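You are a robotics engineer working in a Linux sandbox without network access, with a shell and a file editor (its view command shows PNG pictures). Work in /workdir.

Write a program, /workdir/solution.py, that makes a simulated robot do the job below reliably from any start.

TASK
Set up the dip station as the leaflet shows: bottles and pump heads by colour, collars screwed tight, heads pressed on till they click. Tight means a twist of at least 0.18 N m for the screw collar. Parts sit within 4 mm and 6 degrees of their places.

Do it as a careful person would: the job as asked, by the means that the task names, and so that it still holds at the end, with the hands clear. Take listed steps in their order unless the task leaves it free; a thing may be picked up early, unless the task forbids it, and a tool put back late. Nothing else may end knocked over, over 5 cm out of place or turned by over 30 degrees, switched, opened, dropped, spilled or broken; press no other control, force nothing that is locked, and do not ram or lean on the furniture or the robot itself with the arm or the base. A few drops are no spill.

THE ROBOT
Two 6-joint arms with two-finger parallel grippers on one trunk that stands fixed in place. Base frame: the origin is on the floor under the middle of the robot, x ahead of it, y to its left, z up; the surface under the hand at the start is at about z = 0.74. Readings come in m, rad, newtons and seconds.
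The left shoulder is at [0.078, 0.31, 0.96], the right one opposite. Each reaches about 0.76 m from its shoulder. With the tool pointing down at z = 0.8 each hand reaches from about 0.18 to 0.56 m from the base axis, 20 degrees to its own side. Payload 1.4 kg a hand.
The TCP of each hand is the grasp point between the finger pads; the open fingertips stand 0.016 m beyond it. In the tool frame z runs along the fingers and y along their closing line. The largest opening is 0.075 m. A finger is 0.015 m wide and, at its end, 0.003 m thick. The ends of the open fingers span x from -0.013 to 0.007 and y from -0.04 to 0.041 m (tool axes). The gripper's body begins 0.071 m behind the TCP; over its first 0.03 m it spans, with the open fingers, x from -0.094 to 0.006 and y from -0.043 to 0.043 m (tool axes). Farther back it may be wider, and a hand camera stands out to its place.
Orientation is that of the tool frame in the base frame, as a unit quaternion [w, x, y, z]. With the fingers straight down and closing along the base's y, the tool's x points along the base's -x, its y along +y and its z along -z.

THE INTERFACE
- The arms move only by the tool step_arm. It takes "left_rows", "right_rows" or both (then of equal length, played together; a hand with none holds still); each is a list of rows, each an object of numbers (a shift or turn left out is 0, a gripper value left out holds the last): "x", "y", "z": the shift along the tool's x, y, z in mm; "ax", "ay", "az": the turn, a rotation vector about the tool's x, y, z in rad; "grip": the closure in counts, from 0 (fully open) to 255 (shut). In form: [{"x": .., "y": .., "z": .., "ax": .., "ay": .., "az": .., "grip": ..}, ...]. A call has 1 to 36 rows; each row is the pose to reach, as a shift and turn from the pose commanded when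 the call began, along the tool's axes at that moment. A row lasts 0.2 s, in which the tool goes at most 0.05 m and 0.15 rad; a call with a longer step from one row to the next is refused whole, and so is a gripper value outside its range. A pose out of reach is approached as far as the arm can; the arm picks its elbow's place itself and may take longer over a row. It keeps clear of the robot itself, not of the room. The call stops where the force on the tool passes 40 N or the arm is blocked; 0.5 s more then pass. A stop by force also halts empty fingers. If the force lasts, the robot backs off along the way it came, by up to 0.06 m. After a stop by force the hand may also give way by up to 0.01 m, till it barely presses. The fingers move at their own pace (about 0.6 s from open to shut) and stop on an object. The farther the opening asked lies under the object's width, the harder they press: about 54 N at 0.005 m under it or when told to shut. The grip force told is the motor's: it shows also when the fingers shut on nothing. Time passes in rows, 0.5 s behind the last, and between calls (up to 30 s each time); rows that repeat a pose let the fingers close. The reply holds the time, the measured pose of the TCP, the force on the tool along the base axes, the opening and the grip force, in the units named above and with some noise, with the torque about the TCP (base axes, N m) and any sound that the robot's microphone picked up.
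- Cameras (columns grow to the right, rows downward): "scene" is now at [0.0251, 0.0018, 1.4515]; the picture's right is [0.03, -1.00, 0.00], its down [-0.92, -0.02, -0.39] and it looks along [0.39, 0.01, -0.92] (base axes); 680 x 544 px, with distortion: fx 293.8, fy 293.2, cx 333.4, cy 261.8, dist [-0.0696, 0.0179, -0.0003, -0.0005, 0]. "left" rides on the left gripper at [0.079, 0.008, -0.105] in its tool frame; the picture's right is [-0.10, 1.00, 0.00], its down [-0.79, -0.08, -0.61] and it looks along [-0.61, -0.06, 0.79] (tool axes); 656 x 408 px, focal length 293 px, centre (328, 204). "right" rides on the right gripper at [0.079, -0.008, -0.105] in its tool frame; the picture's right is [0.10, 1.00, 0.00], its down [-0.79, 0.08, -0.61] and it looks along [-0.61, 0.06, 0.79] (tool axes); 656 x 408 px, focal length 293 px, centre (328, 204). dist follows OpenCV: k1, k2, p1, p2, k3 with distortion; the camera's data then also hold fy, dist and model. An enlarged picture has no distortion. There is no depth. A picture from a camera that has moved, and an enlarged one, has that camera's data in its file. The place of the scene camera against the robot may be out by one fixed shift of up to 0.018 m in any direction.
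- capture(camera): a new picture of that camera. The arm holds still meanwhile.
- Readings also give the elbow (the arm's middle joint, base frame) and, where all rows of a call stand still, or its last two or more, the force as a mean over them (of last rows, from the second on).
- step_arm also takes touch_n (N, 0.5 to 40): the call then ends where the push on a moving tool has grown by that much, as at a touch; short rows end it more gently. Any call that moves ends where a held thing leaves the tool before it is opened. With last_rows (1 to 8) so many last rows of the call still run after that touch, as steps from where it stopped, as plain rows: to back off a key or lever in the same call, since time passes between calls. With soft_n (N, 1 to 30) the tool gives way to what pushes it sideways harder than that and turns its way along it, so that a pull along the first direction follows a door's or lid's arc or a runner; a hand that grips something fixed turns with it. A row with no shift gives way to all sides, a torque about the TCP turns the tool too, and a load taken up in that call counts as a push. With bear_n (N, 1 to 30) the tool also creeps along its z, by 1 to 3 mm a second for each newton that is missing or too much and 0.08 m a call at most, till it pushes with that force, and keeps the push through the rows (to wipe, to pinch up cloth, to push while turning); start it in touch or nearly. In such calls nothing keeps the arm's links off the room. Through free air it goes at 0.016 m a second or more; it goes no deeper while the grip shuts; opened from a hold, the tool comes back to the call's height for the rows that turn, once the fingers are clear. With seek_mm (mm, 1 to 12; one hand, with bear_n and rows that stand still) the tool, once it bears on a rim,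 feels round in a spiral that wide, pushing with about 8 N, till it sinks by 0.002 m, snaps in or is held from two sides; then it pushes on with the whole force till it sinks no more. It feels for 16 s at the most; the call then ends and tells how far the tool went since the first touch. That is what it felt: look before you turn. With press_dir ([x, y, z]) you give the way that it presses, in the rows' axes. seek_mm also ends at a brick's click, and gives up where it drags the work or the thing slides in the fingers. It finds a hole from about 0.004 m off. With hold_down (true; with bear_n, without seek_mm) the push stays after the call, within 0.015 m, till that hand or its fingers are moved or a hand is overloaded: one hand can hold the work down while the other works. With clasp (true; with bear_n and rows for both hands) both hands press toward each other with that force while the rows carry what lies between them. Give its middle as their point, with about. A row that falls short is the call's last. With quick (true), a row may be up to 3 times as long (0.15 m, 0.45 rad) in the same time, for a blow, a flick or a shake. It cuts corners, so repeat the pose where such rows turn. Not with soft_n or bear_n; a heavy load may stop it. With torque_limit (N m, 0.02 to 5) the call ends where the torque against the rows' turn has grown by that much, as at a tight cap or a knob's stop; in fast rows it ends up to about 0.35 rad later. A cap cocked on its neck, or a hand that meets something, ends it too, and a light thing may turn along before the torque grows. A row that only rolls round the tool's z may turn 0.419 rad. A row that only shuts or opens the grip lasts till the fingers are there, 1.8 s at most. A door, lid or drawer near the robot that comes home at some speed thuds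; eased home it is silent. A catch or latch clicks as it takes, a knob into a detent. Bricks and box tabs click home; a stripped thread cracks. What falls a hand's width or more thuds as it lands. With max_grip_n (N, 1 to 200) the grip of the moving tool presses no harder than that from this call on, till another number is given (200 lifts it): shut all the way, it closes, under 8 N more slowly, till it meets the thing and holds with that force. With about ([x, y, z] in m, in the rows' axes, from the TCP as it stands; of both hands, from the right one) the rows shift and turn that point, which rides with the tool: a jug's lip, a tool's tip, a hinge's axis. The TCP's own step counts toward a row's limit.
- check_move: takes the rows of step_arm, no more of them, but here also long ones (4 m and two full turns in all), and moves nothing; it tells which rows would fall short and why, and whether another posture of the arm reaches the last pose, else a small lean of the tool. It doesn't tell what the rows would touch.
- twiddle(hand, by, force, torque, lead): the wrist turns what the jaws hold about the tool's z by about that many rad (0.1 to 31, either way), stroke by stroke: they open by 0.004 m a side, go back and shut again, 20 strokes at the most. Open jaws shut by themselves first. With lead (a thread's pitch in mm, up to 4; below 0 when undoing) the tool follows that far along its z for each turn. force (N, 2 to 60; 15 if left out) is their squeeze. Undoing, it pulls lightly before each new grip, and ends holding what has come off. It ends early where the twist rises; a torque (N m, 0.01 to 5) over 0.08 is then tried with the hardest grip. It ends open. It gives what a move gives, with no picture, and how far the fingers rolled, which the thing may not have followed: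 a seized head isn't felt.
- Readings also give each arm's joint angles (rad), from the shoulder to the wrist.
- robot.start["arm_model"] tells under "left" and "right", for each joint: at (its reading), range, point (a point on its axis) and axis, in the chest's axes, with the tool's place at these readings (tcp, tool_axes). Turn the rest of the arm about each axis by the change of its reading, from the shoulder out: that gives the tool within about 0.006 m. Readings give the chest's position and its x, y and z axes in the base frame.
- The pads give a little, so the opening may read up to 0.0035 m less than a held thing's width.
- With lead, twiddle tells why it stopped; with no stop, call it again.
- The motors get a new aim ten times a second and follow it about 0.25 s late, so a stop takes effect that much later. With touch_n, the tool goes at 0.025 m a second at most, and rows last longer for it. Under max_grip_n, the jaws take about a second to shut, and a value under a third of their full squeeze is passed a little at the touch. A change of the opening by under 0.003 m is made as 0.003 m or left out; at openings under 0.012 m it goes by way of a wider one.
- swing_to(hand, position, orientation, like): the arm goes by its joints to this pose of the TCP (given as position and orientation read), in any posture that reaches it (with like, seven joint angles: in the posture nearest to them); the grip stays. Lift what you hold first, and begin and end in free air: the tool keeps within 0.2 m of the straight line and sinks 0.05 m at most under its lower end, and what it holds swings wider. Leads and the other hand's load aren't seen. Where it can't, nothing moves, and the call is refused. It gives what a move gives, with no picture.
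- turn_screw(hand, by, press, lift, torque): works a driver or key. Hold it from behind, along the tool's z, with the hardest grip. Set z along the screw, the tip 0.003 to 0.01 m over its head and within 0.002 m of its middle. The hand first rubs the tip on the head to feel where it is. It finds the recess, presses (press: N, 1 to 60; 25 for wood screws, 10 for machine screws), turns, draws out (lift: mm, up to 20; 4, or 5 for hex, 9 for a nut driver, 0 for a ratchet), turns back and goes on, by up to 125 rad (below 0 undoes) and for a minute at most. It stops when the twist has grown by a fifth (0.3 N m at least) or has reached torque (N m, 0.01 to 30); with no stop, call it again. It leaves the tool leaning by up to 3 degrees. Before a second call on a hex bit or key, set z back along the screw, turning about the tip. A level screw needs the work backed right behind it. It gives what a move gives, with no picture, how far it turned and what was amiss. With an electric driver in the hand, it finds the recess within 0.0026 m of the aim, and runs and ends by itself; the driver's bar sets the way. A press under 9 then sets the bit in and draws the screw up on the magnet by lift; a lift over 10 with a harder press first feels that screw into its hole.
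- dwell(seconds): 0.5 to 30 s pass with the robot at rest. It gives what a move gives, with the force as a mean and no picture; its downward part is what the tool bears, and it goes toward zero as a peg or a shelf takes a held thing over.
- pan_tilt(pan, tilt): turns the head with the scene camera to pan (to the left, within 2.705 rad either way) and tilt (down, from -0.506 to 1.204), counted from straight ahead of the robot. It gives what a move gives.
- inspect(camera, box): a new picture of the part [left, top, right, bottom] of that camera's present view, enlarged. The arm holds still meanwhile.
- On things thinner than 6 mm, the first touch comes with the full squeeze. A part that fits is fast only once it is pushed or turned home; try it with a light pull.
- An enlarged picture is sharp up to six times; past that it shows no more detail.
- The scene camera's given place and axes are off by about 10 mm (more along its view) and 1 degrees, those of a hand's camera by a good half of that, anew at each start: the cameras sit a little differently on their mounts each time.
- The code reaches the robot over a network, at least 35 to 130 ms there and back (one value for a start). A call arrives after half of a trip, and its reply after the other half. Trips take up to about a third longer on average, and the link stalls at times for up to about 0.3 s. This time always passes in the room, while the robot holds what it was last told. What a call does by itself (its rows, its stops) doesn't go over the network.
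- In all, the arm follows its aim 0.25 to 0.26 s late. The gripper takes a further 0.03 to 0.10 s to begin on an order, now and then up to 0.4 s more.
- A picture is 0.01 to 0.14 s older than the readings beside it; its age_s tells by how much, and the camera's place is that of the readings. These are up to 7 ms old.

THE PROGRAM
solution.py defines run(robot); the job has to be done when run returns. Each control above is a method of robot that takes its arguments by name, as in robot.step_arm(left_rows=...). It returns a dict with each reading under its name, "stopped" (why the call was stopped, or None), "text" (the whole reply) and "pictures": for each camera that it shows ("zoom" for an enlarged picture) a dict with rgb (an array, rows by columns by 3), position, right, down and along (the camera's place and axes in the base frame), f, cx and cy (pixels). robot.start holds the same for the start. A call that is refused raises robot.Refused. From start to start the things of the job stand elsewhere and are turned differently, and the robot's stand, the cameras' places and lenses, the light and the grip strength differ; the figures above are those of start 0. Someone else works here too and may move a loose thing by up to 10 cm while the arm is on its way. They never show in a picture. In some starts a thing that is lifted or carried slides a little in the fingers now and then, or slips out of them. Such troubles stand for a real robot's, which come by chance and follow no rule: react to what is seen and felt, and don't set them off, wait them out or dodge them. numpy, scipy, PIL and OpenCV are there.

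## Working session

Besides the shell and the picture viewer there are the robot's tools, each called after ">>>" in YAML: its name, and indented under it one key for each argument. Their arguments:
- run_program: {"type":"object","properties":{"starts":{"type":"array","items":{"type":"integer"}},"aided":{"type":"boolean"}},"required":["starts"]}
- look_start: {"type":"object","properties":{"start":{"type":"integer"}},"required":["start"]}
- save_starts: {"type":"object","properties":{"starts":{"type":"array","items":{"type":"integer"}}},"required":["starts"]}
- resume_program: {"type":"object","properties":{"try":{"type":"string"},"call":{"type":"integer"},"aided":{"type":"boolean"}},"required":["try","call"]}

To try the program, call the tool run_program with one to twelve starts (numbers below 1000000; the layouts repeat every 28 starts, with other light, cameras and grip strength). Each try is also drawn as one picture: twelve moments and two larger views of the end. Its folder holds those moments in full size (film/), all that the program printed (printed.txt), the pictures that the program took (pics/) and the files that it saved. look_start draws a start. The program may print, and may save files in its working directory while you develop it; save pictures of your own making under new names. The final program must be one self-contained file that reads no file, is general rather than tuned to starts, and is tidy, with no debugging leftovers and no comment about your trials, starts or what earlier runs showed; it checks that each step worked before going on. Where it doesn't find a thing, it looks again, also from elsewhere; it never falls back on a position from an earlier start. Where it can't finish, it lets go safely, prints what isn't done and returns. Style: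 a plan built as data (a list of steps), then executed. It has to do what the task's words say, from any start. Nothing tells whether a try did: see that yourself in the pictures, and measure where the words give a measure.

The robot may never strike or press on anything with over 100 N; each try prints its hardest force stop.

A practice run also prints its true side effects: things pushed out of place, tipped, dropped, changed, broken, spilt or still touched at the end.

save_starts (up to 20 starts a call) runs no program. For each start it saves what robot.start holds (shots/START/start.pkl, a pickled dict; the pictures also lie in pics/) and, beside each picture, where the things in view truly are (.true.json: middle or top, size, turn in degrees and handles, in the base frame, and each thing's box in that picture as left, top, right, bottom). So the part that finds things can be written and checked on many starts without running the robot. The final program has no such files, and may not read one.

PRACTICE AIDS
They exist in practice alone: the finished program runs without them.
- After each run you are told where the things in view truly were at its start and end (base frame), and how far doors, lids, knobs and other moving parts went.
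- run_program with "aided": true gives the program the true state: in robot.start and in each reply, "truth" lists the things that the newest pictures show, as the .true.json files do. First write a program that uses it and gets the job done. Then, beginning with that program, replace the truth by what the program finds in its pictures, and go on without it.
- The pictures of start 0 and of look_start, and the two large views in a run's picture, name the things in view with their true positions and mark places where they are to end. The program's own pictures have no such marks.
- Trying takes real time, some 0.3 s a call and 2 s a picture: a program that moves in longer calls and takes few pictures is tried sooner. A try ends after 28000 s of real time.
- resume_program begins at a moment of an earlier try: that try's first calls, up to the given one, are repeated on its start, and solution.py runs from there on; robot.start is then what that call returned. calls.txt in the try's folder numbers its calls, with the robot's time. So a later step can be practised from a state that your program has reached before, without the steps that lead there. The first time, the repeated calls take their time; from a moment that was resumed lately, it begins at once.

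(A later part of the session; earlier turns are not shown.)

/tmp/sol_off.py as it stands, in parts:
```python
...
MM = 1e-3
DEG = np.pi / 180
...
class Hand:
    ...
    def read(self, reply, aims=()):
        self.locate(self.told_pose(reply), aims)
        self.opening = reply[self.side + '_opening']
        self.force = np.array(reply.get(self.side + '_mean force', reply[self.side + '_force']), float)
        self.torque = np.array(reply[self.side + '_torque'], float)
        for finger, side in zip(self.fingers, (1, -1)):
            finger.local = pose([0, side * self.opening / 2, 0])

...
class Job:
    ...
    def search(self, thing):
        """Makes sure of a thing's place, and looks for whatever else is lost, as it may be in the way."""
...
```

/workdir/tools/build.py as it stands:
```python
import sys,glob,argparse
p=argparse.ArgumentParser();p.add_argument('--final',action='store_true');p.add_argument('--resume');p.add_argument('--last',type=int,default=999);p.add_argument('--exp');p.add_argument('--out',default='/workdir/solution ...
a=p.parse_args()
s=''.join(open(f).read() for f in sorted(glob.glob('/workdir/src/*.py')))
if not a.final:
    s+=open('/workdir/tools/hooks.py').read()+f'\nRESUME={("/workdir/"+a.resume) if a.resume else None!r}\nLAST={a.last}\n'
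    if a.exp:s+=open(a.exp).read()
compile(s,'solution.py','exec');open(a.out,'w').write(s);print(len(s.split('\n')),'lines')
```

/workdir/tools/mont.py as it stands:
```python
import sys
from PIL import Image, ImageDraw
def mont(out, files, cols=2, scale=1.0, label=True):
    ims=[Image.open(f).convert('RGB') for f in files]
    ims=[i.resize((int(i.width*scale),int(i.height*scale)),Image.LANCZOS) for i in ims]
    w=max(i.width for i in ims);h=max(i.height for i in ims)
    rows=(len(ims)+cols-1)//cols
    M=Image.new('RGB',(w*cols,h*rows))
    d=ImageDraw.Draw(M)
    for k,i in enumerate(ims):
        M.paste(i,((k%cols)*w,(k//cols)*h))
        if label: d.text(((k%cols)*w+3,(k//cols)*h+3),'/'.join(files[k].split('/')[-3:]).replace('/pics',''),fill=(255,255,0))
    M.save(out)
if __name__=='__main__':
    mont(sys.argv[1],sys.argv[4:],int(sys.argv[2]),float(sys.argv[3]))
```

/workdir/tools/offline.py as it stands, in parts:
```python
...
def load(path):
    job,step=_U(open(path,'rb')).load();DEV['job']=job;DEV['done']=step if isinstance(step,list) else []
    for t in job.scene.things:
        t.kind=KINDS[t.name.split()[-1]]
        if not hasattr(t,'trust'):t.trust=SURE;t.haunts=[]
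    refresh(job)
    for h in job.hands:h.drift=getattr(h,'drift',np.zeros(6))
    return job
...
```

View /tmp/v.png

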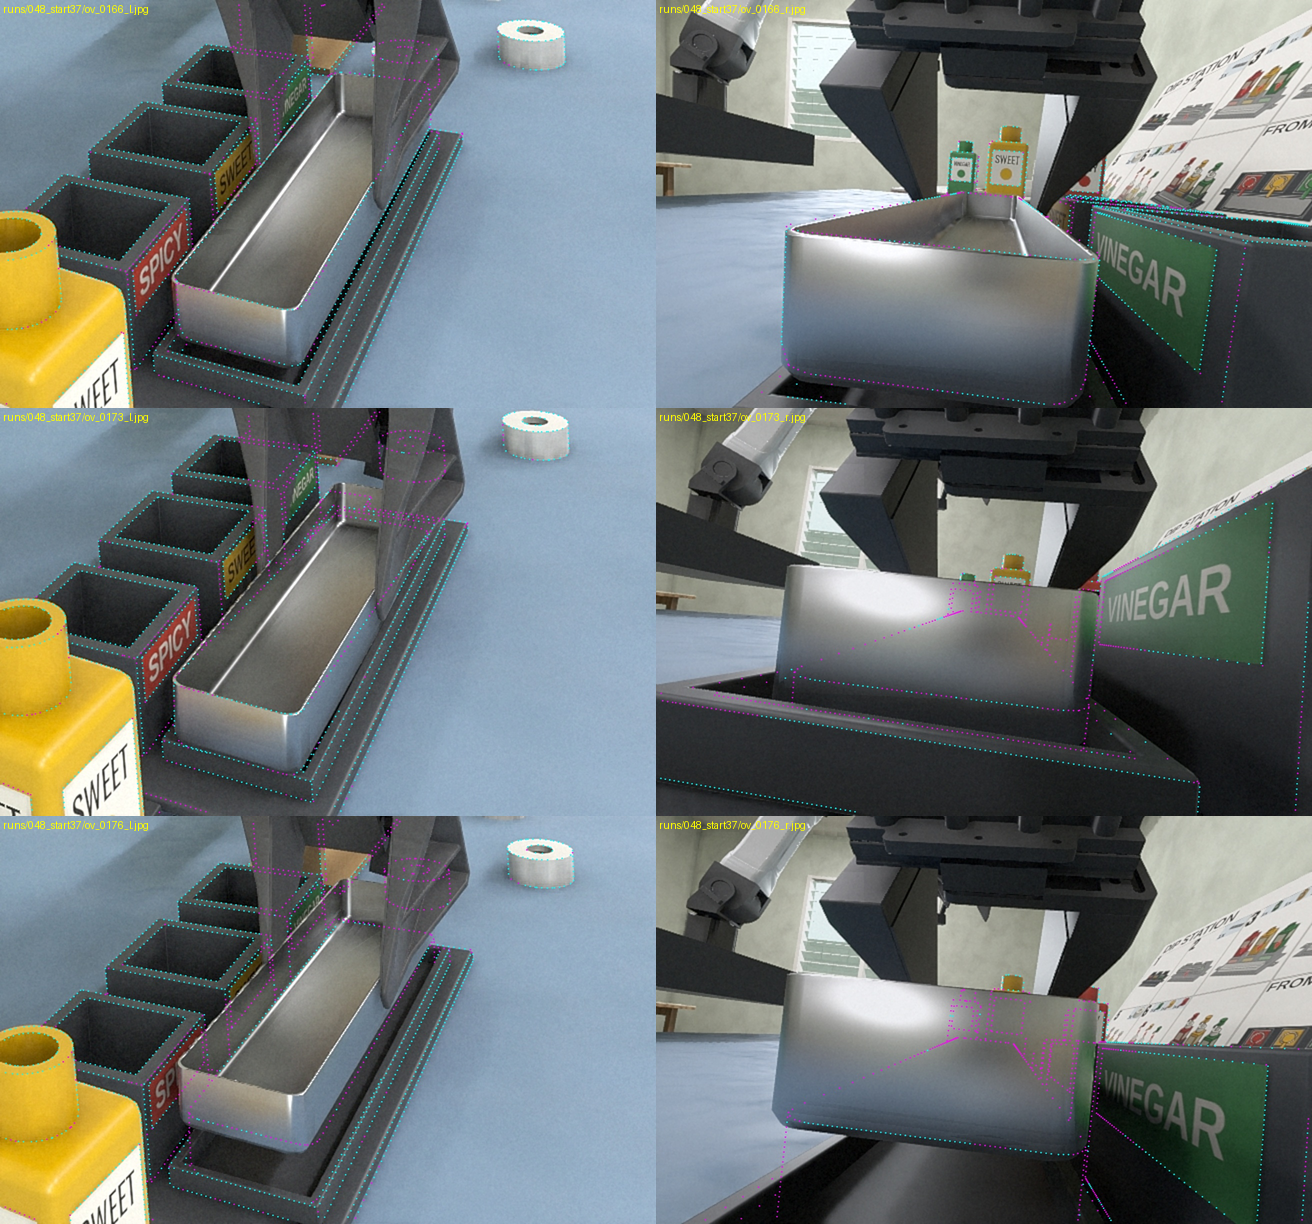

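```bash
cd /workdir && for d in runs/04[678]_*; do python - $d <<'E'
import sys,re
L=open(sys.argv[1]+'/log.txt').read().split('\n')
on=False;out=[];last=None
for l in L:
    if 'STEP' in l: on='STEP 3' in l
    if not on: continue
    v=lambda l:' '.join('%.0f'%float(x) for x in re.search(r'\[([-\d. ]+)\]',l[l.index('s]')+2:])[1].split()[:3])
    if 'HOP' in l: out.append(' '.join(l.split()[4:7:2]));last='True' in l
    if not last: continue
    if 'line up' in l: lu=v(l)
    if 'lowered' in l:
        if lu: out.append('<'+lu+'>');lu=None
        out.append('('+v(l)+')')
    if 'sank' in l or 'spiral' in l or 'felt' in l: out.append('SEEK')
    if 'not in' in l: out.append('X')
    if 'SEATED' in l: out.append('OK')
    if 'TROUBLE' in l: out.append('T')
print(sys.argv[1][5:],' '.join(out)[:330])
E
done
```

```text
046_start1 left 30 <1 0 1> (3 -1 8) (3 -3 8) X <2 -1 0> (-2 -6 6) (-3 -6 4) X <-1 -1 -4> (-2 0 1) OK
046_start10 right 40 <-0 -0 1> (-0 1 1) OK
046_start11 right 40 <1 -1 -0> (1 0 1) OK
046_start12 left 40 T left 40 <-0 -1 -1> (-1 -1 1) OK
046_start13 right 30 T right 30 <1 -0 -2> (3 2 8) (5 1 8) X <-0 1 1> (-1 3 5) (-1 4 5) X <-2 -4 -0> (-1 -1 6) (-1 -2 1) OK
046_start4 left 30 <0 -3 0> (1 -1 9) (-0 1 5) (-4 -4 3) X <0 -1 0> (-2 0 2) (-2 0 2) OK
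046_start6 right 30 <-1 -1 -0> (2 1 11) (0 -1 -1) OK
046_start7 right 40 <-0 0 -1> (-1 0 2) (-2 -0 0) OK
046_start8 left 30 <-1 -2 -2> (-1 -0 2) (-2 -0 0) OK
046_start9 left 40 <0 -2 -1> (-2 -1 3) (-3 -1 1) OK
047_start28 right 30 T right 30 <-0 0 -3> (-1 1 2) (-1 1 3) (-2 -3 -2) X <1 1 -0> (-1 -0 3) (-2 1 2) OK
047_start29 left 30 T left 30 <-2 0 -1> (1 0 10) (1 1 6) (-0 -2 1) OK
047_start30 left 30 <-1 -2 0> (-1 0 -1) OK
047_start31 left 30 T left 30 <-3 -0 -0> (0 -2 2) (1 -2 1) OK
047_start32 left 30 T left 30 <-1 -2 0> (-1 -0 1) OK
047_start33 left 30 T right 30 <0 1 3> (2 1 9) (1 -1 -0) OK
047_start34 right 30 <0 1 1> (1 4 6) (2 4 4) X <0 1 3> (1 1 2) (1 1 1) OK
047_start35 left 30 <-2 -0 -2> (1 -1 3) (1 -1 2) OK
048_start36 left 30 T left 30 <2 -0 -0> (2 -0 10) (1 -0 8) SEEK (-3 0 -1) OK
048_start37 left 0 left 10 right 50 <-1 -3 -3> (3 4 8) (3 5 7) X <-1 -3 -3> (2 4 7) (2 4 6) X <-1 -2 -1> (0 0 11) (2 4 6) X <-1 -3 -2> (0 -0 10) (0 0 10) SEEK (2 8 6) X <-1 -1 -2> (1 0 -2) X T (-2 1 -3) right 40 <-7 -2 -2> (0 1 11) (4 2 11) X <-5 -4 2> (-1 0 9) (-3 -1 6) (-1 1 3) X <-0 -0 -7> (1 -0 6) (1 -0 7) (2 -0 6) X <0 -5 -7> (1 -4 6) 
048_start38 right 40 T right 30 <3 1 1> (-0 -0 -0) OK
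048_start39 right 40 <-0 -1 -2> (0 -0 1) OK
048_start40 left 40 T left 40 T T left 40 <1 -1 0> (-0 -1 9) (-1 -1 5) (-4 -5 5) X <3 1 -1> (-1 -3 9) (-2 -6 7) X <0 -0 -1> (0 -0 10) (0 -1 9) SEEK (-3 1 1) OK
048_start41 right 30 <-2 -2 -3> (2 -1 10) (1 -1 10) (0 3 5) X <-2 -1 -2> (1 1 1) OK
048_start58 left 30 <1 1 -0> (1 0 1) OK
048_start59 left 30 <1 0 -1> (1 1 8) (0 1 8) (2 -0 6) X <-0 -0 -1> (2 -1 10) (2 -1 9) (-3 -5 3) X <-0 -1 -1> (0 -1 7) (2 -2 8) (-0 -4 4) X <4 -3 -0> (-2 1 0) OK
048_start61 left 30 T left 30 <-2 -2 -2> (0 -0 2) (1 -1 2) OKTraceback (most recent call last):
  File "<stdin>", line 12, in <module>
NameError: name 'lu' is not defined. Did you mean: 'l'?
```

```bash
cd /workdir && python - <<'E'
exec(open('/workdir/tools/offline.py').read())
L=pickle.load(open('runs/048_start37/log.pkl','rb'))
for l in L:
    if 242<=l['call']<=312 and l['name']=='step_arm':
        print(l['call'],l['pose'][:3,3]/MM,'aim-ang',((l['aim']-l['angles'])*1e3).round().astype(int),'ang',(l['angles']/DEG).round(1),'F',l['force'],l['args'] or '')
job=load('runs/048_start37/ck_0212.pkl');h=job.hands[1];print(h.linkage.limits/DEG)
E
python tools/mont.py /tmp/v.png 2 0.5 runs/048_start37/ov_0259_{l,r}.jpg runs/048_start37/ov_0278_{l,r}.jpg runs/048_start37/ov_0317_{l,r}.jpg
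```

```text
242 [543.2 -13.4 797.4] aim-ang [  1  17 -24  25 -25 -23] ang [ 23.8  72.4  21.8  71.4 -35.8 -59.5] F [ 3.9  2.2 -1.2] 
245 [542.4  -8.4 788.3] aim-ang [ 2 18 -9 -3 13 16] ang [ 24.4  70.8  27.1  66.9 -35.8 -60.9] F [-3.  -0.6 -1. ] 
246 [541.4  -9.3 784.2] aim-ang [ -1   1  11 -18  14   9] ang [ 24.3  72.   25.5  68.  -36.  -60.4] F [-4.2 -1.  -1.1] 
247 [542.2  -9.5 784.5] aim-ang [ -2   2  12 -17   9   7] ang [ 24.3  72.1  25.3  68.  -35.8 -60.3] F [-3.1 -0.5 -0.5] 
250 [540.8  -9.6 781.4] aim-ang [ -2  23 -40  13  11   4] ang [ 24.2  74.5  21.3  70.3 -36.2 -60.3] F [-3.9 -1.6 -0.7] 
251 [542.6  -9.2 785.9] aim-ang [ -1   7   6 -16  17  13] ang [ 24.1  75.   19.3  71.7 -36.5 -60.7] F [-2.7 -1.2 -1.4] 
252 [542.3  -9.8 783.6] aim-ang [  0  -3  19 -23  15  10] ang [ 24.1  75.5  18.8  72.  -36.4 -60.5] F [-2.1 -0.3 -0.3] 
255 [545.1  -9.5 782.9] aim-ang [  3  25 -40  18  11   5] ang [ 24.1  78.1  13.5  74.2 -36.4 -60.3] F [0.2 0.1 0.3] 
256 [541.4 -11.1 783.7] aim-ang [  4  12 -10 -12  12  11] ang [ 24.1  76.8  16.   74.  -36.3 -60.6] F [-3.  -2.6  0. ] 
257 [543.2 -10.2 784.2] aim-ang [  3   0  17 -19  11   5] ang [ 24.1  77.2  15.   74.1 -36.3 -60.3] F [-2.  -0.7 -0.3] 
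260 [546.   -5.6 794.6] aim-ang [  2  18   4 -19  40   3] ang [ 23.8  83.7  -0.1  82.  -38.1 -60.2] F [-0.9 -2.6 10.6] 
261 [552.5 -11.5 780.2] aim-ang [  1   0   3  21 -22  11] ang [ 24.   78.6  12.9  73.5 -34.4 -60.7] F [-2.2 -1.6  1.1] 
262 [538.  -11.6 779.7] aim-ang [  2 -22  47 -57  16  11] ang [ 24.   78.6  13.   76.7 -36.6 -60.7] F [-2.3 -1.  -0.9] 
263 [541.2 -10.4 783.6] aim-ang [  0  23 -34   7  14   9] ang [ 24.   75.8  17.9  72.9 -36.5 -60.6] F [-2.9 -1.2 -0.8] 
264 [542.8 -10.  785.6] aim-ang [ -1   1  19 -23  13   6] ang [ 24.   76.9  15.3  74.5 -36.4 -60.4] F [ 0.6  0.2 -0.5] 
265 [543.4  -9.8 782.5] aim-ang [ -1  -4  24 -23  12   8] ang [ 24.   77.6  14.6  74.5 -36.3 -60.5] F [ 1.2  0.6 -0.3] {'touch_n': 5}
266 [546.8  -8.3 782.3] aim-ang [-2  2 10 -2 11  6] ang [ 24.   77.5  15.1  73.2 -36.3 -60.5] F [ 1.4  0.5 -1.3] {'touch_n': 7}
269 [540.8 -13.8 788.8] aim-ang [ -2   8 -23  17   9   5] ang [ 24.   75.5  17.6  72.9 -36.2 -60.5] F [-0.9  0.1 -1.4] 
272 [546.2 -12.6 782.5] aim-ang [  0  15 -21  -3  -5   0] ang [ 24.   81.4   6.5  78.9 -35.3 -60.3] F [ 1.5  0.6 -1. ] 
273 [549.   -8.6 786.2] aim-ang [  0  14 -11  19  15  17] ang [ 23.9  78.1  13.   74.2 -36.5 -61.2] F [-3.1 -1.3 -1.3] 
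274 [542.8 -13.  784.9] aim-ang [ -1   8   4 -23   5  12] ang [ 23.9  77.9  13.   76.2 -35.9 -60.9] F [-3.5 -1.9 -0.7] 
275 [543.3 -10.4 785.2] aim-ang [ -1  -1  21 -24  18   9] ang [ 23.9  78.4  12.3  76.1 -36.7 -60.7] F [-1.4 -0.5  0.4] 
276 [542.1 -11.4 782.9] aim-ang [  0  24 -40  12  17   6] ang [ 23.9  76.9  15.9  74.  -36.6 -60.5] F [-3.5 -1.6  0. ] 
279 [541.6  -8.6 782.9] aim-ang [  1  35 -71  11  13  -5] ang [ 24.3  82.6   4.2  80.  -36.3 -59.8] F [-1.5 -0.4 -0.8] 
280 [546.2  -8.1 792.5] aim-ang [ -2  -2  48 -33  17   9] ang [ 24.1  81.5   4.5  79.7 -36.5 -60.6] F [-4.6 -3.7  7.5] 
281 [543.6  -7.5 780.7] aim-ang [  1 -13  22 -10  41  19] ang [ 23.9  81.6   7.2  77.8 -37.9 -61.1] F [0.9 0.7 4.5] 
282 [557.5 -15.  793.7] aim-ang [  1  16  24   1 -41  17] ang [ 23.9  79.3   8.3  76.6 -33.2 -61. ] F [-2.2 -2.  14.9] 
283 [557.  -10.  795.4] aim-ang [ 11  41 -37  53  16  15] ang [ 23.5  77.3  12.9  73.  -36.4 -60.9] F [-4.9 -9.7 25.1] 
286 [547.   -2.9 783. ] aim-ang [ 0  3  4  1 10  7] ang [ 24.3  85.2  -0.1  79.8 -37.7 -59.7] F [-1.2 -8.9 23.4] 
287 [547.8   5.1 799.4] aim-ang [-3 -2  1 -1 -2  1] ang [ 23.6  75.9  16.9  69.5 -42.6 -59.4] F [-2.8 -1.   0.1] 
288 [545.9 -12.7 781.4] aim-ang [  1  -3  21 -20  -7  12] ang [ 23.7  76.6  17.2  71.9 -36.6 -60. ] F [-3.5 -1.4 -0.1] 
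289 [541.4  -9.5 783.1] aim-ang [  4   7   2 -15  20   6] ang [ 23.7  75.8  18.7  71.3 -38.1 -59.6] F [-4.4 -2.8  1.3] 
290 [542.7  -9.8 783.1] aim-ang [  3   7   3 -14  11  11] ang [ 23.8  75.7  18.8  71.2 -37.6 -59.9] F [-3.4 -1.8  0.7] 
293 [543.5  -8.1 779.8] aim-ang [ -2  11   0 -13  12  10] ang [ 23.1  73.   26.4  63.7 -40.4 -59.4] F [-1.8 -1.2  1.2] 
294 [542.3  -8.9 777.5] aim-ang [ -1   3   8 -17  13  12] ang [ 23.1  72.9  27.1  63.4 -40.4 -59.5] F [-0.9 -0.9  0.6] 
295 [541.9  -9.  774.6] aim-ang [ -1   1  16 -24  13   2] ang [ 23.1  73.4  26.6  63.6 -40.4 -59.1] F [-3.  -0.2 -1.3] {'touch_n': 5}
296 [539.9  -9.8 771.6] aim-ang [ -2  19 -24  -3  11   3] ang [ 23.1  72.8  28.5  62.5 -40.5 -59.3] F [3.4 1.2 1.5] {'touch_n': 7}
297 [539.5  -9.4 766.9] aim-ang [-3 -2  1 -1 -2  1] ang [ 22.6  66.9  43.6  47.9 -42.4 -58.2] F [-2.1 -2.   6.8] {'bear_n': 8, 'seek_mm': 4, 'press_dir': [0.6741458148736957, -0.06969751442207672, 0.7353024389811756]}
298 [540.3  -9.2 768.3] aim-ang [  0  18 -20  31  17 -11] ang [ 22.6  66.9  43.3  48.1 -42.4 -58. ] F [-13.6  -3.8   5.8] {'touch_n': 6}
301 [543.   -9.5 773.1] aim-ang [ -2 -23   5  26   9  -8] ang [ 22.6  66.6  43.1  48.6 -42.4 -57.9] F [ -2.1   0.7 -12.4] 
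304 [543.7 -11.4 768.1] aim-ang [-3  2 -1  1  2  1] ang [ 22.4  67.3  41.9  49.4 -42.2 -57.9] F [-28.1  -8.1   0.4] 
305 [543.4 -11.7 767.3] aim-ang [-3  2 -1  1  1  0] ang [ 22.4  67.4  41.8  49.6 -42.2 -57.9] F [-30.   -9.8   3.5] 
306 [543.1 -11.9 766.5] aim-ang [-2 -1  1 -1  2  1] ang [ 22.4  67.4  41.9  49.4 -42.1 -57.7] F [-28.8  -7.9   2.3] 
307 [543.1 -12.  766.8] aim-ang [-2  1 -1  1  2  0] ang [ 22.4  67.4  41.9  49.5 -42.1 -57.7] F [-29.   -8.2   3.2] 
308 [543.3 -12.5 766.4] aim-ang [-1 -2  1 -1  2  1] ang [ 22.4  67.3  42.1  49.3 -41.8 -57.6] F [-26.   -6.4  -0.6] 
311 [541.3 -10.5 769.3] aim-ang [-1 -2  1 -1  2  1] ang [ 22.4  67.   42.6  49.1 -41.7 -57.6] F [-1.2  1.1  3.1] 
312 [542.3 -10.8 770.5] aim-ang [ 0  2 -1  1  2  1] ang [ 22.4  67.1  42.2  49.5 -41.4 -57.5] F [-5.5  0.1  1.3] 
[[-148.   -88.   -11.8  -74.2  -88.  -118. ]
 [ 173.   118.   161.2  101.8   88.   118. ]]
```

View /tmp/v.png

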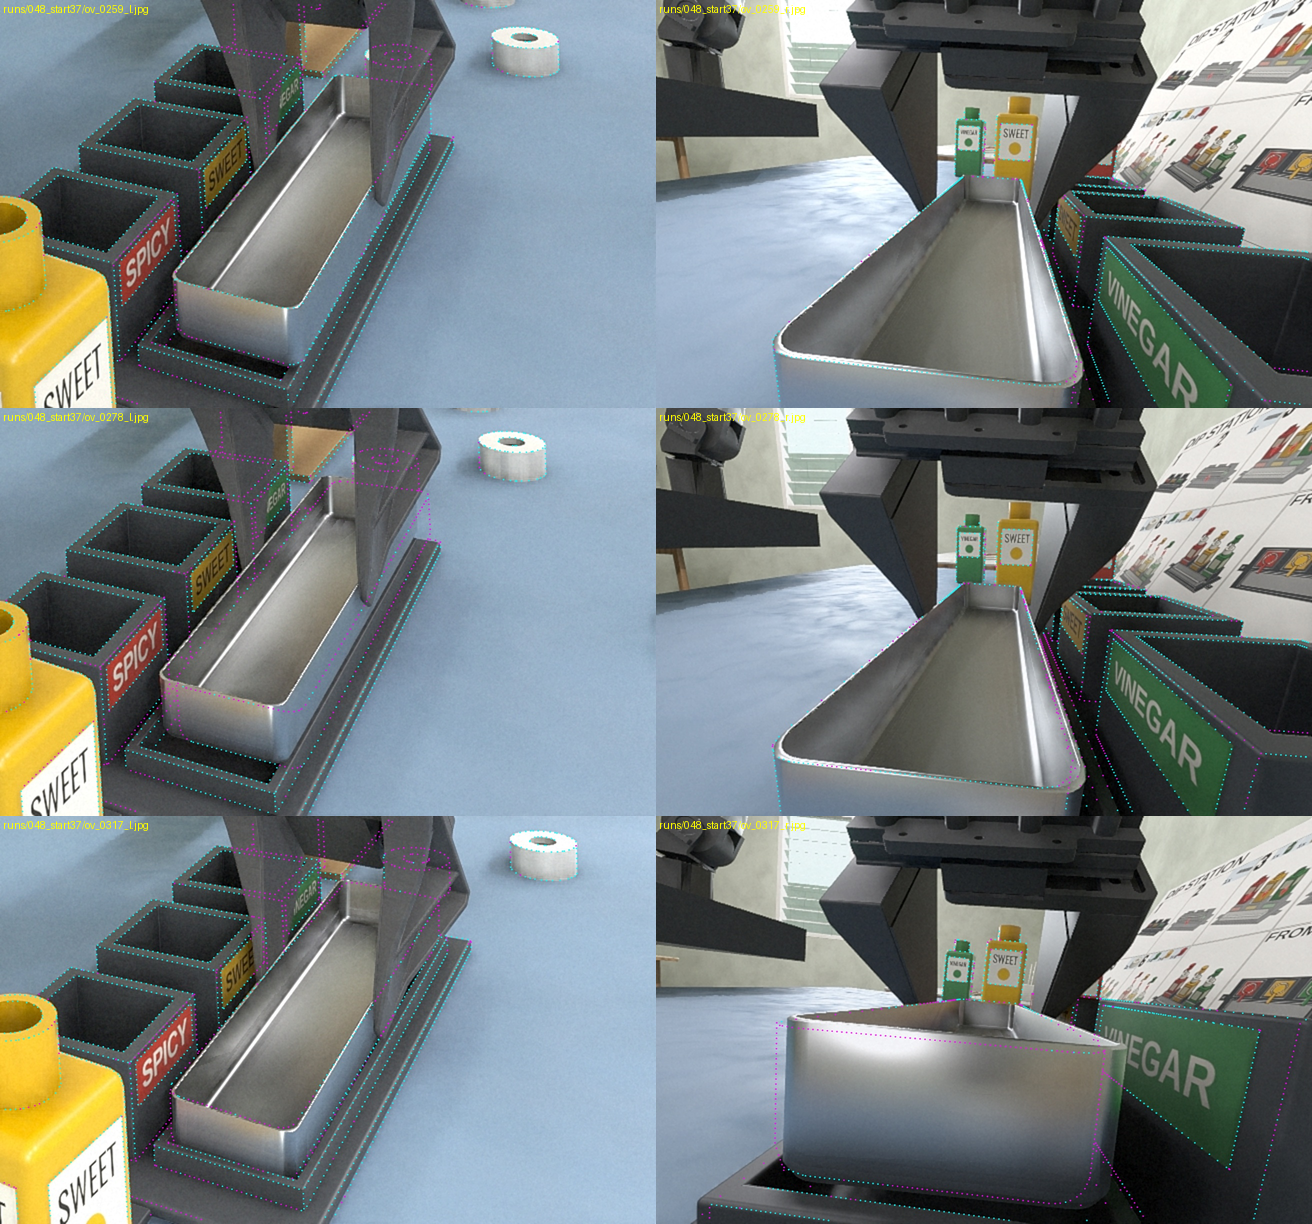

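```bash
cd /workdir && wc -l src/*.py tools/*.py && ls runs | tail -30
```

```text
    83 src/a_math.py
   129 src/b_solid.py
    97 src/c_models.py
   397 src/d_vision.py
   308 src/e_arm.py
   311 src/f_scene.py
   267 src/g_plan.py
   510 src/h_job.py
    31 tools/base.py
     8 tools/build.py
    70 tools/dev.py
    32 tools/dry.py
     5 tools/ed.py
    13 tools/exp_collar1.py
    18 tools/exp_drops.py
   134 tools/hooks.py
    34 tools/kin.py
    15 tools/mont.py
    24 tools/offline.py
    38 tools/shape.py
    60 tools/shapes.py
    26 tools/world.py
  2610 total
044_start5
045_start5
046_start1
046_start10
046_start11
046_start12
046_start13
046_start4
046_start6
046_start7
046_start8
046_start9
047_start28
047_start29
047_start30
047_start31
047_start32
047_start33
047_start34
047_start35
048_start36
048_start37
048_start38
048_start39
048_start40
048_start41
048_start56
048_start58
048_start59
048_start61
```

```bash
cd /workdir && cat src/h_job.py | head -420
```

```text
# ---------------------------------------------------------------- the job

TRIES = 7

Step = namedtuple('Step', 'text action arguments')


class Job:
    def __init__(self, robot):
        self.scene = Scene(robot)
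        self.planner = Planner(self.scene)
        self.hands, self.order = self.scene.hands, None

    # ------------------------------------------------------------ moving and looking

    def other(self, hand):
        return self.hands[hand is self.hands[0]]

    def travel(self, hand, goal, opening=None):
        """Takes a hand to a goal and to an opening; in a tight place, its fingers don't open till they are out of it."""
        if opening and (opening < hand.opening or self.planner.roomy(hand.pose)):
            hand.open_to(opening)
        reply = hand.follow(self.planner.route(hand, goal, 0.018 if hand.held else 0.03))
        if reply['stopped']:
            raise Trouble(f"the {hand.side} hand was stopped on its way: {reply['stopped']}")
        if opening:
            hand.open_to(opening)

    def back_off(self, hand, distance=BACK_OFF):
        hand.move(backed_off(hand.pose, distance), 0.01)
        if self.planner.roomy(hand.pose):
            hand.open_to(FULL_OPENING)

    def park(self, hand, point=None):
        """Takes a hand aside, from where it looks at a point if one is given."""
        goal = view_pose(hand, PARK) if point is None else watch_pose(hand, point)
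        if norm(difference(hand.pose, goal) * [1, 1, 1, *[0 if point is None else .3] * 3]) > 0.03:
            self.travel(hand, goal, FULL_OPENING)
            self.scene.look(hand)

    def go_to_look(self, hand, goal):
        try:
            self.park(self.other(hand))
            self.travel(hand, goal, FULL_OPENING)
        except Trouble as trouble:
            print(trouble)
            say('TROUBLE on the way to look', trouble)

    def survey(self):
        """Looks over the table till every part has shown in two pictures and the pockets' labels are clear."""
        scene = self.scene
        clear = lambda: scene.labels() and all(thing.trust == SURE for thing in scene.things)
        for views in (VIEWS, MORE_VIEWS):
            for hand in self.hands:
                for view in views:
                    if views is VIEWS or not clear():
                        self.go_to_look(hand, view_pose(hand, view))
                        scene.take_stock(hand)
        if not scene.labels() or not scene.rack.trust:
            raise Trouble("the pockets' labels or the rack don't show")
        self.order, scene.surveyed = scene.labels(), True
        scene.station.solids = station_solids(self.order)

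    def track_down(self, thing):
        """Finds a thing however it lies, by close looks from two sides: where it was, where its paint shows, and all over."""
        scene, traces, tried, thing.trust = self.scene, [], [], LOST
        spot = np.r_[np.clip(thing.points.mean(0)[:2], (0.3, -0.45), (FAR, 0.45)), TABLE + 0.025]
        everywhere = sorted((np.array([x, y, spot[2]]) for x in (0.3, 0.5, 0.66) for y in (-0.4, -0.14, 0.14, 0.4)),
                            key=lambda place: norm(place - spot))
        while spot is not None and len(tried) < 24:
            say('TRACK', thing.name, spot / MM)
            close, tried = [], tried + [spot]
            for hand, goal in self.planner.vantages(spot):
                self.go_to_look(hand, goal)
                traces.append(scene.trace(hand))
                close.append(scene.trace(hand, spot))
            spots = scene.spots(traces + close, thing)
            if scene.recognise(close, thing, spots):
                return
            spot = next((spot for spot in spots + everywhere if norm(spot - tried).min() > 0.03), None)

    def search(self, thing):
        """Makes sure of a thing's place, and looks for whatever else is lost, as it may be in the way."""
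        scene = self.scene
        for other in [thing, *scene.things, thing]:
            if other.trust < (SURE if other is thing else SEEN) and other.vain_searches < (4 if other is thing else 1):
                self.track_down(other)
                other.vain_searches += not other.trust
        if not thing.trust:
            raise Trouble(f"the {thing.name} can't be found")

    def watch(self, hand, thing, *beside):
        """Looks at a thing with the hand at work and, enlarged, with the other one."""
        pictures = self.scene.look(hand, thing) + self.scene.look(self.other(hand), thing, thing.points.mean(0))
        return self.scene.confirm(pictures, thing, thing.in_grip(5, 5) if thing.parent else thing.doubt(4, 4, 3, 4), *beside)

    # ------------------------------------------------------------ taking and putting down

    def grip(self, thing, hand, grasp, width):
        scene, before = self.scene, backed_off(thing.world @ grasp)
        self.travel(hand, before, FULL_OPENING if self.planner.roomy(before) else width + 14 * MM)
        pictures, planned = scene.look(hand, focus=thing), thing.world
        if paint_match(pictures[0], scene.known(), thing)[2] > 0.25 and not scene.confirm(pictures, thing, thing.on_table(6, 6)):
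            scene.find_again(pictures[0], thing)
        if thing.trust < SURE or norm(thing.position - planned[:3, 3]) > 15 * MM:
            raise Trouble(f"the {thing.name} isn't where it was")
        hand.open_to(width + 14 * MM)
        hand.move(backed_off(thing.world @ grasp, 24 * MM), 0.01)
        hand.settle(backed_off(thing.world @ grasp, 24 * MM), 1.5 * MM, 2)
        for force in (8, 10):
            if not hand.move(thing.world @ grasp, 0.005, touch_n=force)['stopped']:
                break
        if norm(hand.pose[:3, 3] - (thing.world @ grasp)[:3, 3]) > 9 * MM:
            self.give_up_grasp(thing, grasp, 'met something at')
        scene.confirm(scene.look(hand, focus=thing), thing, thing.on_table(2, 2))
        hand.settle(thing.world @ grasp, 1.3 * MM, 3)
        hand.still(2, 0.)
        say('  gripped', hand.opening / MM, difference(hand.pose, thing.world @ grasp) / U, hand.force)
        if abs(hand.opening - width) > 5 * MM:
            self.give_up_grasp(thing, grasp, 'missed')
        scene.pick_up(hand, thing, grasp)

    def give_up_grasp(self, thing, grasp, mishap):
        thing.trust = SEEN
        self.planner.failed.append(thing.world @ grasp)
        raise Trouble(f'the fingers {mishap} the {thing.name}')

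    def take(self, thing, hand, grasp, width):
        self.grip(thing, hand, grasp, width)
        pinch, gripped = apply(grasp, thing.kind.point), thing.local
        hand.move(raised(hand.pose, self.planner.way_out(thing)), 0.008)
        self.scene.look(self.other(hand), focus=thing)
        self.scene.confirm(self.scene.look(hand, focus=thing), thing, thing.in_grip(4, 5))
        if norm(apply(thing.local, pinch) - apply(gripped, pinch)) > min(4 * MM + thing.kind.height / 4, 12 * MM):
            raise Trouble(f'the {thing.name} slid in the fingers')

    def line_up(self, hand, goal, *beside):
        """Brings the held thing to a pose, which goal() gives by what is known, till the cameras agree."""
        thing, sightings = hand.held, 0
        for _ in range(4):
            seen = self.watch(hand, thing, *beside)
            miss, sightings = difference(thing.world, goal()), sightings + seen
            say('  line up', miss / U)
            if seen and norm(miss * [1, 1, .25, .04, .04, .06]) < 1.4 * MM:
                return
            hand.settle(goal() @ inverse(thing.local), 1.1 * MM, 5)
        if not sightings:
            raise Trouble(f"the {thing.name} doesn't show in the fingers as it was taken")

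    def lower(self, hand, rest, *forces, step=0.003):
        """Moves the held thing down onto a pose till it is pushed back; if that is short of it, again with the next force."""
        for force in forces:
            hand.move(raised(rest, -3 * MM) @ inverse(hand.held.local), step, touch_n=force)
            say('  lowered', difference(hand.held.world, rest) / U, hand.force)
            if hand.held.position[2] < rest[2, 3] + 1.5 * MM:
                break

    def let_go(self, hand, rest, doubt):
        """Opens and backs off. The thing is taken to come to rest as high and as level as the given pose."""
        thing, hand.held = hand.held, None
        spin = yaw_of(thing.world[:3, :3] @ rest[:3, :3].T)
        thing.local = pose(np.r_[thing.position[:2], rest[2, 3]], turn(UP * spin) @ rest[:3, :3])
        thing.parent, thing.trust = None, SEEN
        self.scene.place(thing, thing.local, thing.doubt(*doubt))
        hand.still(2, hand.opening + 8.5 * MM)
        self.back_off(hand)

    def put_down(self, hand, place):
        thing = hand.held
        self.watch(hand, thing)
        hand.settle(raised(place.pose, place.lift) @ inverse(thing.local), 2 * MM, 2)
        self.lower(hand, place.pose, 3, 5)
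        on_table = apply(place.pose, thing.skin)[:, 2].min() < TABLE + 12 * MM
        rest = thing.toppled(place.pose) if on_table else place.pose
        self.let_go(hand, rest, (1.5, 0.2, 0.1, 1.5))
        if norm(difference(rest, place.pose)[3:]) > 12 * DEG or not self.watch(hand, thing):
            thing.trust = LOST

    def holes(self, pump):
        """The free holes in which a pump can hang."""
        scene = self.scene
        holes = [raised(bottle.world, (NECK_TOP - FLANGE) * MM) for bottle in scene.bottles.values()] + scene.slots()
        return [Place(hole, (FLANGE + 8) * MM) for hole in holes
                if all(norm(hole[:3, 3] - other.position) > 0.02 for other in scene.known(pump) if other in scene.pumps)]

    def relays(self, thing):
        """Places where a thing may be put down to be taken anew, in groups from the handiest on."""
        scene, known = self.scene, self.scene.known(thing)
        groups = [self.holes(thing)] if thing in scene.pumps else []
        lying = [side for side in thing.kind.sides if abs(side[2]) < 1 and tilt_of(thing.world) > 30 * DEG]
        for sides, x, pitch in (([-UP], 0.44, 0.06), ([-UP], 0.36, 0.06), (lying, 0.4, 0.12)):
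            spots = [upright((x, y, TABLE), yaw * DEG) @ thing.resting(side) for y in np.arange(-0.24, 0.25, pitch)
                     for side in sides for yaw in range(0, 360 if sides is lying else thing.kind.period, 45)]
            if sides is lying or thing not in scene.pumps:
                groups.append([Place(spot, 20 * MM) for spot in spots if gaps(known, apply(spot, thing.skin)).min() > 20 * MM])
        return groups

    def free(self, thing):
        """Takes a thing that lies badly, or else a loose one beside it, to an open place, turning it toward upright."""
        scene = self.scene
        apart = lambda other: gaps([other], thing.points).min()
        beside = sorted((other for other in scene.known(thing) if other.loose and apart(other) < 0.05), key=apart)
        for least, other in product((0.15, 0.03), [thing] + beside):
            grasp = self.planner.rescue(other, self.rest_tilt(other), least)
            if grasp:
                say('RESCUE', other.name, grasp.hand.side, 'w %.0f' % (grasp.width / MM), 'tool z', np.round((other.world @ grasp.pose)[:3, 2], 2).tolist(), 'slant %.2f' % (other.world @ grasp.pose)[2, 1], apply(grasp.pose, TIP) / MM)
                self.park(self.other(grasp.hand), other.position)
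                other.haunts = [other.world]
                self.take(other, *grasp)
                return self.put_away(grasp.hand)
        thing.trust = SEEN
        raise Trouble(f'no grasp takes the {thing.name}')

    def rest_tilt(self, thing):
        """How a thing is best put on the table: pumps can't stand."""
        return 90 * DEG * (thing in self.scene.pumps)

    def fetch(self, thing, goal):
        """Gets a thing into a hand over its goal, regrasping on the way as needed. Returns the hand and the final pose."""
        for _ in range(8):
            self.search(thing)
            ready = tilt_of(thing.world) < 10 * DEG or thing.loose and thing.kind.height > 50 * MM
            hop = ready and self.planner.hop(thing, goal, self.relays(thing))
            if not hop:
                self.free(thing)
                continue
            grasp, place, last = hop
            hand, thing.haunts = grasp.hand, [p for p in (thing.world, place.pose) if apply(p, thing.skin)[:, 2].min() > TABLE + 3 * MM]
            say('HOP', thing.name, hand.side, 'lean %.0f' % (tilt_of(grasp.pose @ np.diag([1, -1, -1, 1])) / DEG), last, place.pose[:3, 3] / MM, 'tilt %.0f>%.0f' % (tilt_of(thing.world) / DEG, tilt_of(place.pose) / DEG))
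            self.park(self.other(hand), raised(place.pose, place.lift)[:3, 3])
            self.take(thing, *grasp)
            self.travel(hand, raised(place.pose, place.lift) @ inverse(thing.local))
            self.scene.belief.loosen(thing, thing.in_grip(1, 1))
            if last:
                return hand, place.pose
            self.put_down(hand, place)
        raise Trouble(f"the {thing.name} can't be brought to its place")

    def put_away(self, hand):
        """Gets rid of what a hand holds: lets go of it where it is fast, else puts it down on the handiest free place."""
        thing = hand.held
        if thing.seated:
            return self.let_go(hand, thing.world, (2, 2, 2, 3))
        self.watch(hand, thing)
        hand.move(raised(hand.pose, self.planner.way_out(thing)), 0.008)
        place = self.planner.release(hand, self.rest_tilt(thing))
        say('RELEASE', thing.name, place.pose[:3, 3] / MM, 'tilt %.0f lean %.0f' % (tilt_of(place.pose) / DEG, 180 - tilt_of(place.pose @ inverse(thing.local)) / DEG))
        self.park(self.other(hand), place.pose[:3, 3])
        self.travel(hand, raised(place.pose, place.lift) @ inverse(thing.local))
        self.put_down(hand, place)

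    def recover(self):
        """Empties both hands and takes them clear of the work."""
        for hand in sorted(self.hands, key=lambda hand: hand.pose[2, 3]):
            for tries_left in (2, 1, 0):
                try:
                    hand.still(2)
                    if hand.held and tries_left:
                        self.put_away(hand)
                    elif hand.held:
                        self.lower(hand, hand.held.toppled(hand.held.world), 4)
                        self.let_go(hand, hand.held.world, (5, 5, 5, 5))
                    elif hand.opening < FULL_OPENING - 5 * MM:
                        hand.still(2, hand.opening + 10 * MM)
                        self.back_off(hand, 30 * MM)
                    break
                except Trouble as trouble:
                    print(trouble)
                    say('TROUBLE in recovery', trouble)

    # ------------------------------------------------------------ the steps

    def insert(self, thing, base, seat, depth):
        """Puts a thing into a seat of this depth, given in the axes of its base."""
        self.search(thing)
        if not thing.sits(base.world @ seat):
            hand, goal = self.fetch(thing, Place(base.world @ seat, depth + 18 * MM))
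            seat = inverse(base.world) @ goal
            for _ in range(5):
                self.line_up(hand, lambda: raised(base.world @ seat, depth + 5 * MM), base)
                self.lower(hand, base.world @ seat, 5, 7)
                miss = difference(thing.world, base.world @ seat)
                if max(2 * MM, depth - 8 * MM) < miss[2] < depth + 3 * MM and norm(miss[:2]) < 4 * MM:
                    hand.still(3, bear_n=8, seek_mm=4)
                    self.lower(hand, base.world @ seat, 6)
                self.watch(hand, thing, base)
                if thing.sits(base.world @ seat):
                    break
                say('  not in', difference(thing.world, base.world @ seat) / U)
                hand.move(raised(hand.pose, (base.world @ seat)[2, 3] + depth + 8 * MM - thing.position[2]), 0.005)
            else:
                raise Trouble(f"the {thing.name} doesn't go in")
            self.let_go(hand, base.world @ seat, (1.5, 1.5, 1.5, 1.5))
            seen = self.watch(hand, thing, base)
            say('SEATED', thing.name, difference(thing.world, base.world @ seat) / U)
            if not seen or not thing.sits(base.world @ seat):
                raise Trouble(f"the {thing.name} doesn't show in its seat")
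        thing.seated = True

    def put_pan(self):
        self.insert(self.scene.pan, self.scene.station, pose(np.array([RECESS_X, 0, PLATE_TOP]) * MM), (RECESS_TOP - PLATE_TOP) * MM)
        self.scene.pan.solids = OPEN_PAN

    def put_bottle(self, pocket):
        self.insert(self.scene.bottles[self.order[pocket]], self.scene.station,
                    pose(np.array([0, POCKET_Y[pocket], PLATE_TOP]) * MM), (POCKET_TOP - PLATE_TOP) * MM)

    def put_pump(self, pocket):
        pumps, bottle = self.scene.pumps, self.scene.bottles[self.order[pocket]]
        for k, pump in enumerate(pumps):
            if pump.trust and pump.sits(raised(bottle.world, (NECK_TOP - FLANGE) * MM)):
                pumps[k], pumps[pocket] = pumps[pocket], pump
        self.insert(pumps[pocket], bottle, pose(UP * (NECK_TOP - FLANGE) * MM), FLANGE * MM)

    def parts(self, pocket):
        scene, colour = self.scene, self.order[pocket]
        return scene.bottles[colour], scene.pumps[pocket], scene.collars[pocket], scene.heads[colour]

    def hang_collar(self, pocket):
        """Threads a collar over its pump and leaves it on the bottle's neck."""
        bottle, pump, collar, _ = self.parts(pocket)
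        over = lambda height, axes: pose(apply(pump.world, UP * height * MM), axes)
        hung = lambda slack: norm(collar.position - apply(bottle.world, UP * THREAD_START * MM)) < slack * MM
        self.search(collar)
        if not hung(9):
            rise = pump.position[2] - bottle.position[2] + (STEM_TOP + 14 - THREAD_START) * MM
            hand, goal = self.fetch(collar, Place(raised(bottle.world, THREAD_START * MM), rise))
            threaded = lambda: collar.position[2] < apply(pump.world, UP * (BARREL_TOP - 5) * MM)[2]
            for attempt in range(4):
                self.line_up(hand, lambda: over(BARREL_TOP - 12 if threaded() else STEM_TOP + 4, goal[:3, :3]), pump, bottle)
                self.lower(hand, over(THREAD_START - NECK_TOP + FLANGE, goal[:3, :3]), 3, 4)
                if hung(4) or threaded() and attempt:
                    break
            else:
                raise Trouble("a collar doesn't go over its pump")
            self.let_go(hand, goal, (2, 4, 2, 0))
            if not self.watch(hand, collar, pump, bottle) or not hung(9):
                raise Trouble("a collar doesn't show on its bottle")
        collar.seated = True
        say('HUNG', difference(collar.world, bottle.world) / U)

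    def twist_home(self, hand, centre):
        """Turns what is gripped in small steps till it resists well, and takes the twist off again.
        Returns how far it went before it was firm, or None if it didn't get firm."""
        start, firm = hand.pose, []
        turned = lambda: -yaw_of(hand.pose @ inverse(start))
        for _ in range(20):
            stopped = hand.follow([swung(start, centre, -turned() - 0.04)], rest=2)['stopped']
            firm += [turned()] * bool(hand.torque[2] > FIRM_TWIST)
            if stopped or hand.torque[2] > TWIST or len(firm) > 5:
                break
        went = firm[0] if hand.torque[2] > FIRM_TWIST else None
        say('    twist', np.array(firm) / DEG, np.round(hand.torque, 2).tolist(), hand.force)
        for _ in range(5):
            hand.follow([swung(start, centre, 0.007 - turned())], rest=2)
            if hand.torque[2] < 0.1:
                break
        return went

    def put_collar(self, pocket):
        """Runs a collar down in long strokes, then tightens it from a centred grip till a new grip finds it still tight."""
        scene, (bottle, pump, collar, _) = self.scene, self.parts(pocket)
        if not collar.seated:
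            self.hang_collar(pocket)
        hand, lean, first, last = self.planner.arc(collar)
        last, width = max(last, first - 100 * DEG), collar.kind.width
        say('ARC', hand.side, lean / DEG, first / DEG, last / DEG)
        self.park(self.other(hand), collar.position)
        grasp = lambda heading: pose(collar.position) @ grasp_of(collar.kind, heading, lean)
        self.travel(hand, backed_off(grasp(first)), width + 14 * MM)
        self.watch(hand, collar, pump, bottle)
        hand.move(grasp(first), 0.006, touch_n=8)
        heading, down, twists = first, False, []
        for _ in range(26):
            hand.follow([grasp(h) for h in np.linspace(heading, first, int(abs(first - heading) / 0.12) + 2)[1:]])
            scene.confirm(scene.look(hand, collar), collar, collar.doubt(1, 3, 1, 0), pump, bottle)
            hand.settle(grasp(first), 1.1 * MM if down else 1.8 * MM, 4)
            hand.still(2, 0.)
            if abs(hand.opening - width) > 5 * MM:
                raise Trouble('the fingers missed a collar')
            start = hand.pose
            if down:
                twists.append(self.twist_home(hand, collar.position))
                down = twists[-1] is not None
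                say('    before release', dev_collar(self, hand, collar))
            else:
                twists = []
                down = bool(hand.follow([swung(start, collar.position, -angle, -angle * LEAD)
                                         for angle in np.arange(0.08, first - last, 0.08)], torque_limit=0.3)['stopped'])
            stroke = -yaw_of(hand.pose @ inverse(start))
            heading, height = first - stroke, max(collar.position[2] - stroke * LEAD, bottle.position[2] + THREAD_END * MM)
            say('  stroke %.0f' % (stroke / DEG), np.round(hand.torque, 2).tolist(), hand.force, difference(collar.world, bottle.world)[:3] / MM)
            scene.place(collar, pose(np.r_[apply(bottle.world, UP * THREAD_END * MM)[:2], height]), collar.doubt(.5, .7, .5, 0))
            hand.still(2, width + 10 * MM)
            if down: say('    after release', dev_collar(self, hand, collar))
            if down and len(twists) > 1 and twists[-1] < 5 * DEG:
                break
        else:
            raise Trouble("a collar doesn't get tight")
        hand.move(backed_off(hand.pose), 0.01, opening=width + 14 * MM)
        scene.belief.loosen(collar, collar.doubt(1, 2, 1, 0))
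        seen = self.watch(hand, collar, pump, bottle)
        say('TIGHT', difference(collar.world, bottle.world) / U, dev_collar(self, hand, collar))
        if seen and not collar.sits(raised(bottle.world, THREAD_END * MM)):
            raise Trouble("a collar is stiff but isn't down on its bottle")

    def snap_on(self, hand):
        """Presses the held thing down ever harder till it clicks, and eases off again. Returns whether it clicked."""
        eased, resting = hand.aim, hand.force[2]
        for _ in range(9):
            reply = hand.press(4, 2)
            clicked = 'snap' in reply['text'] or 'click' in reply['text']
            say('  press', hand.force)
            if clicked or reply['stopped'] or max(hand.force[2] - resting, norm(hand.force) - 2) > 31:
                break
        if not reply['stopped']:
            hand.play([*np.linspace(hand.aim, eased + 0.06 * (hand.aim - eased), 5)[1:]])
        self.scene.belief.loosen(hand.frame, 3 * hand.SLACK)
```

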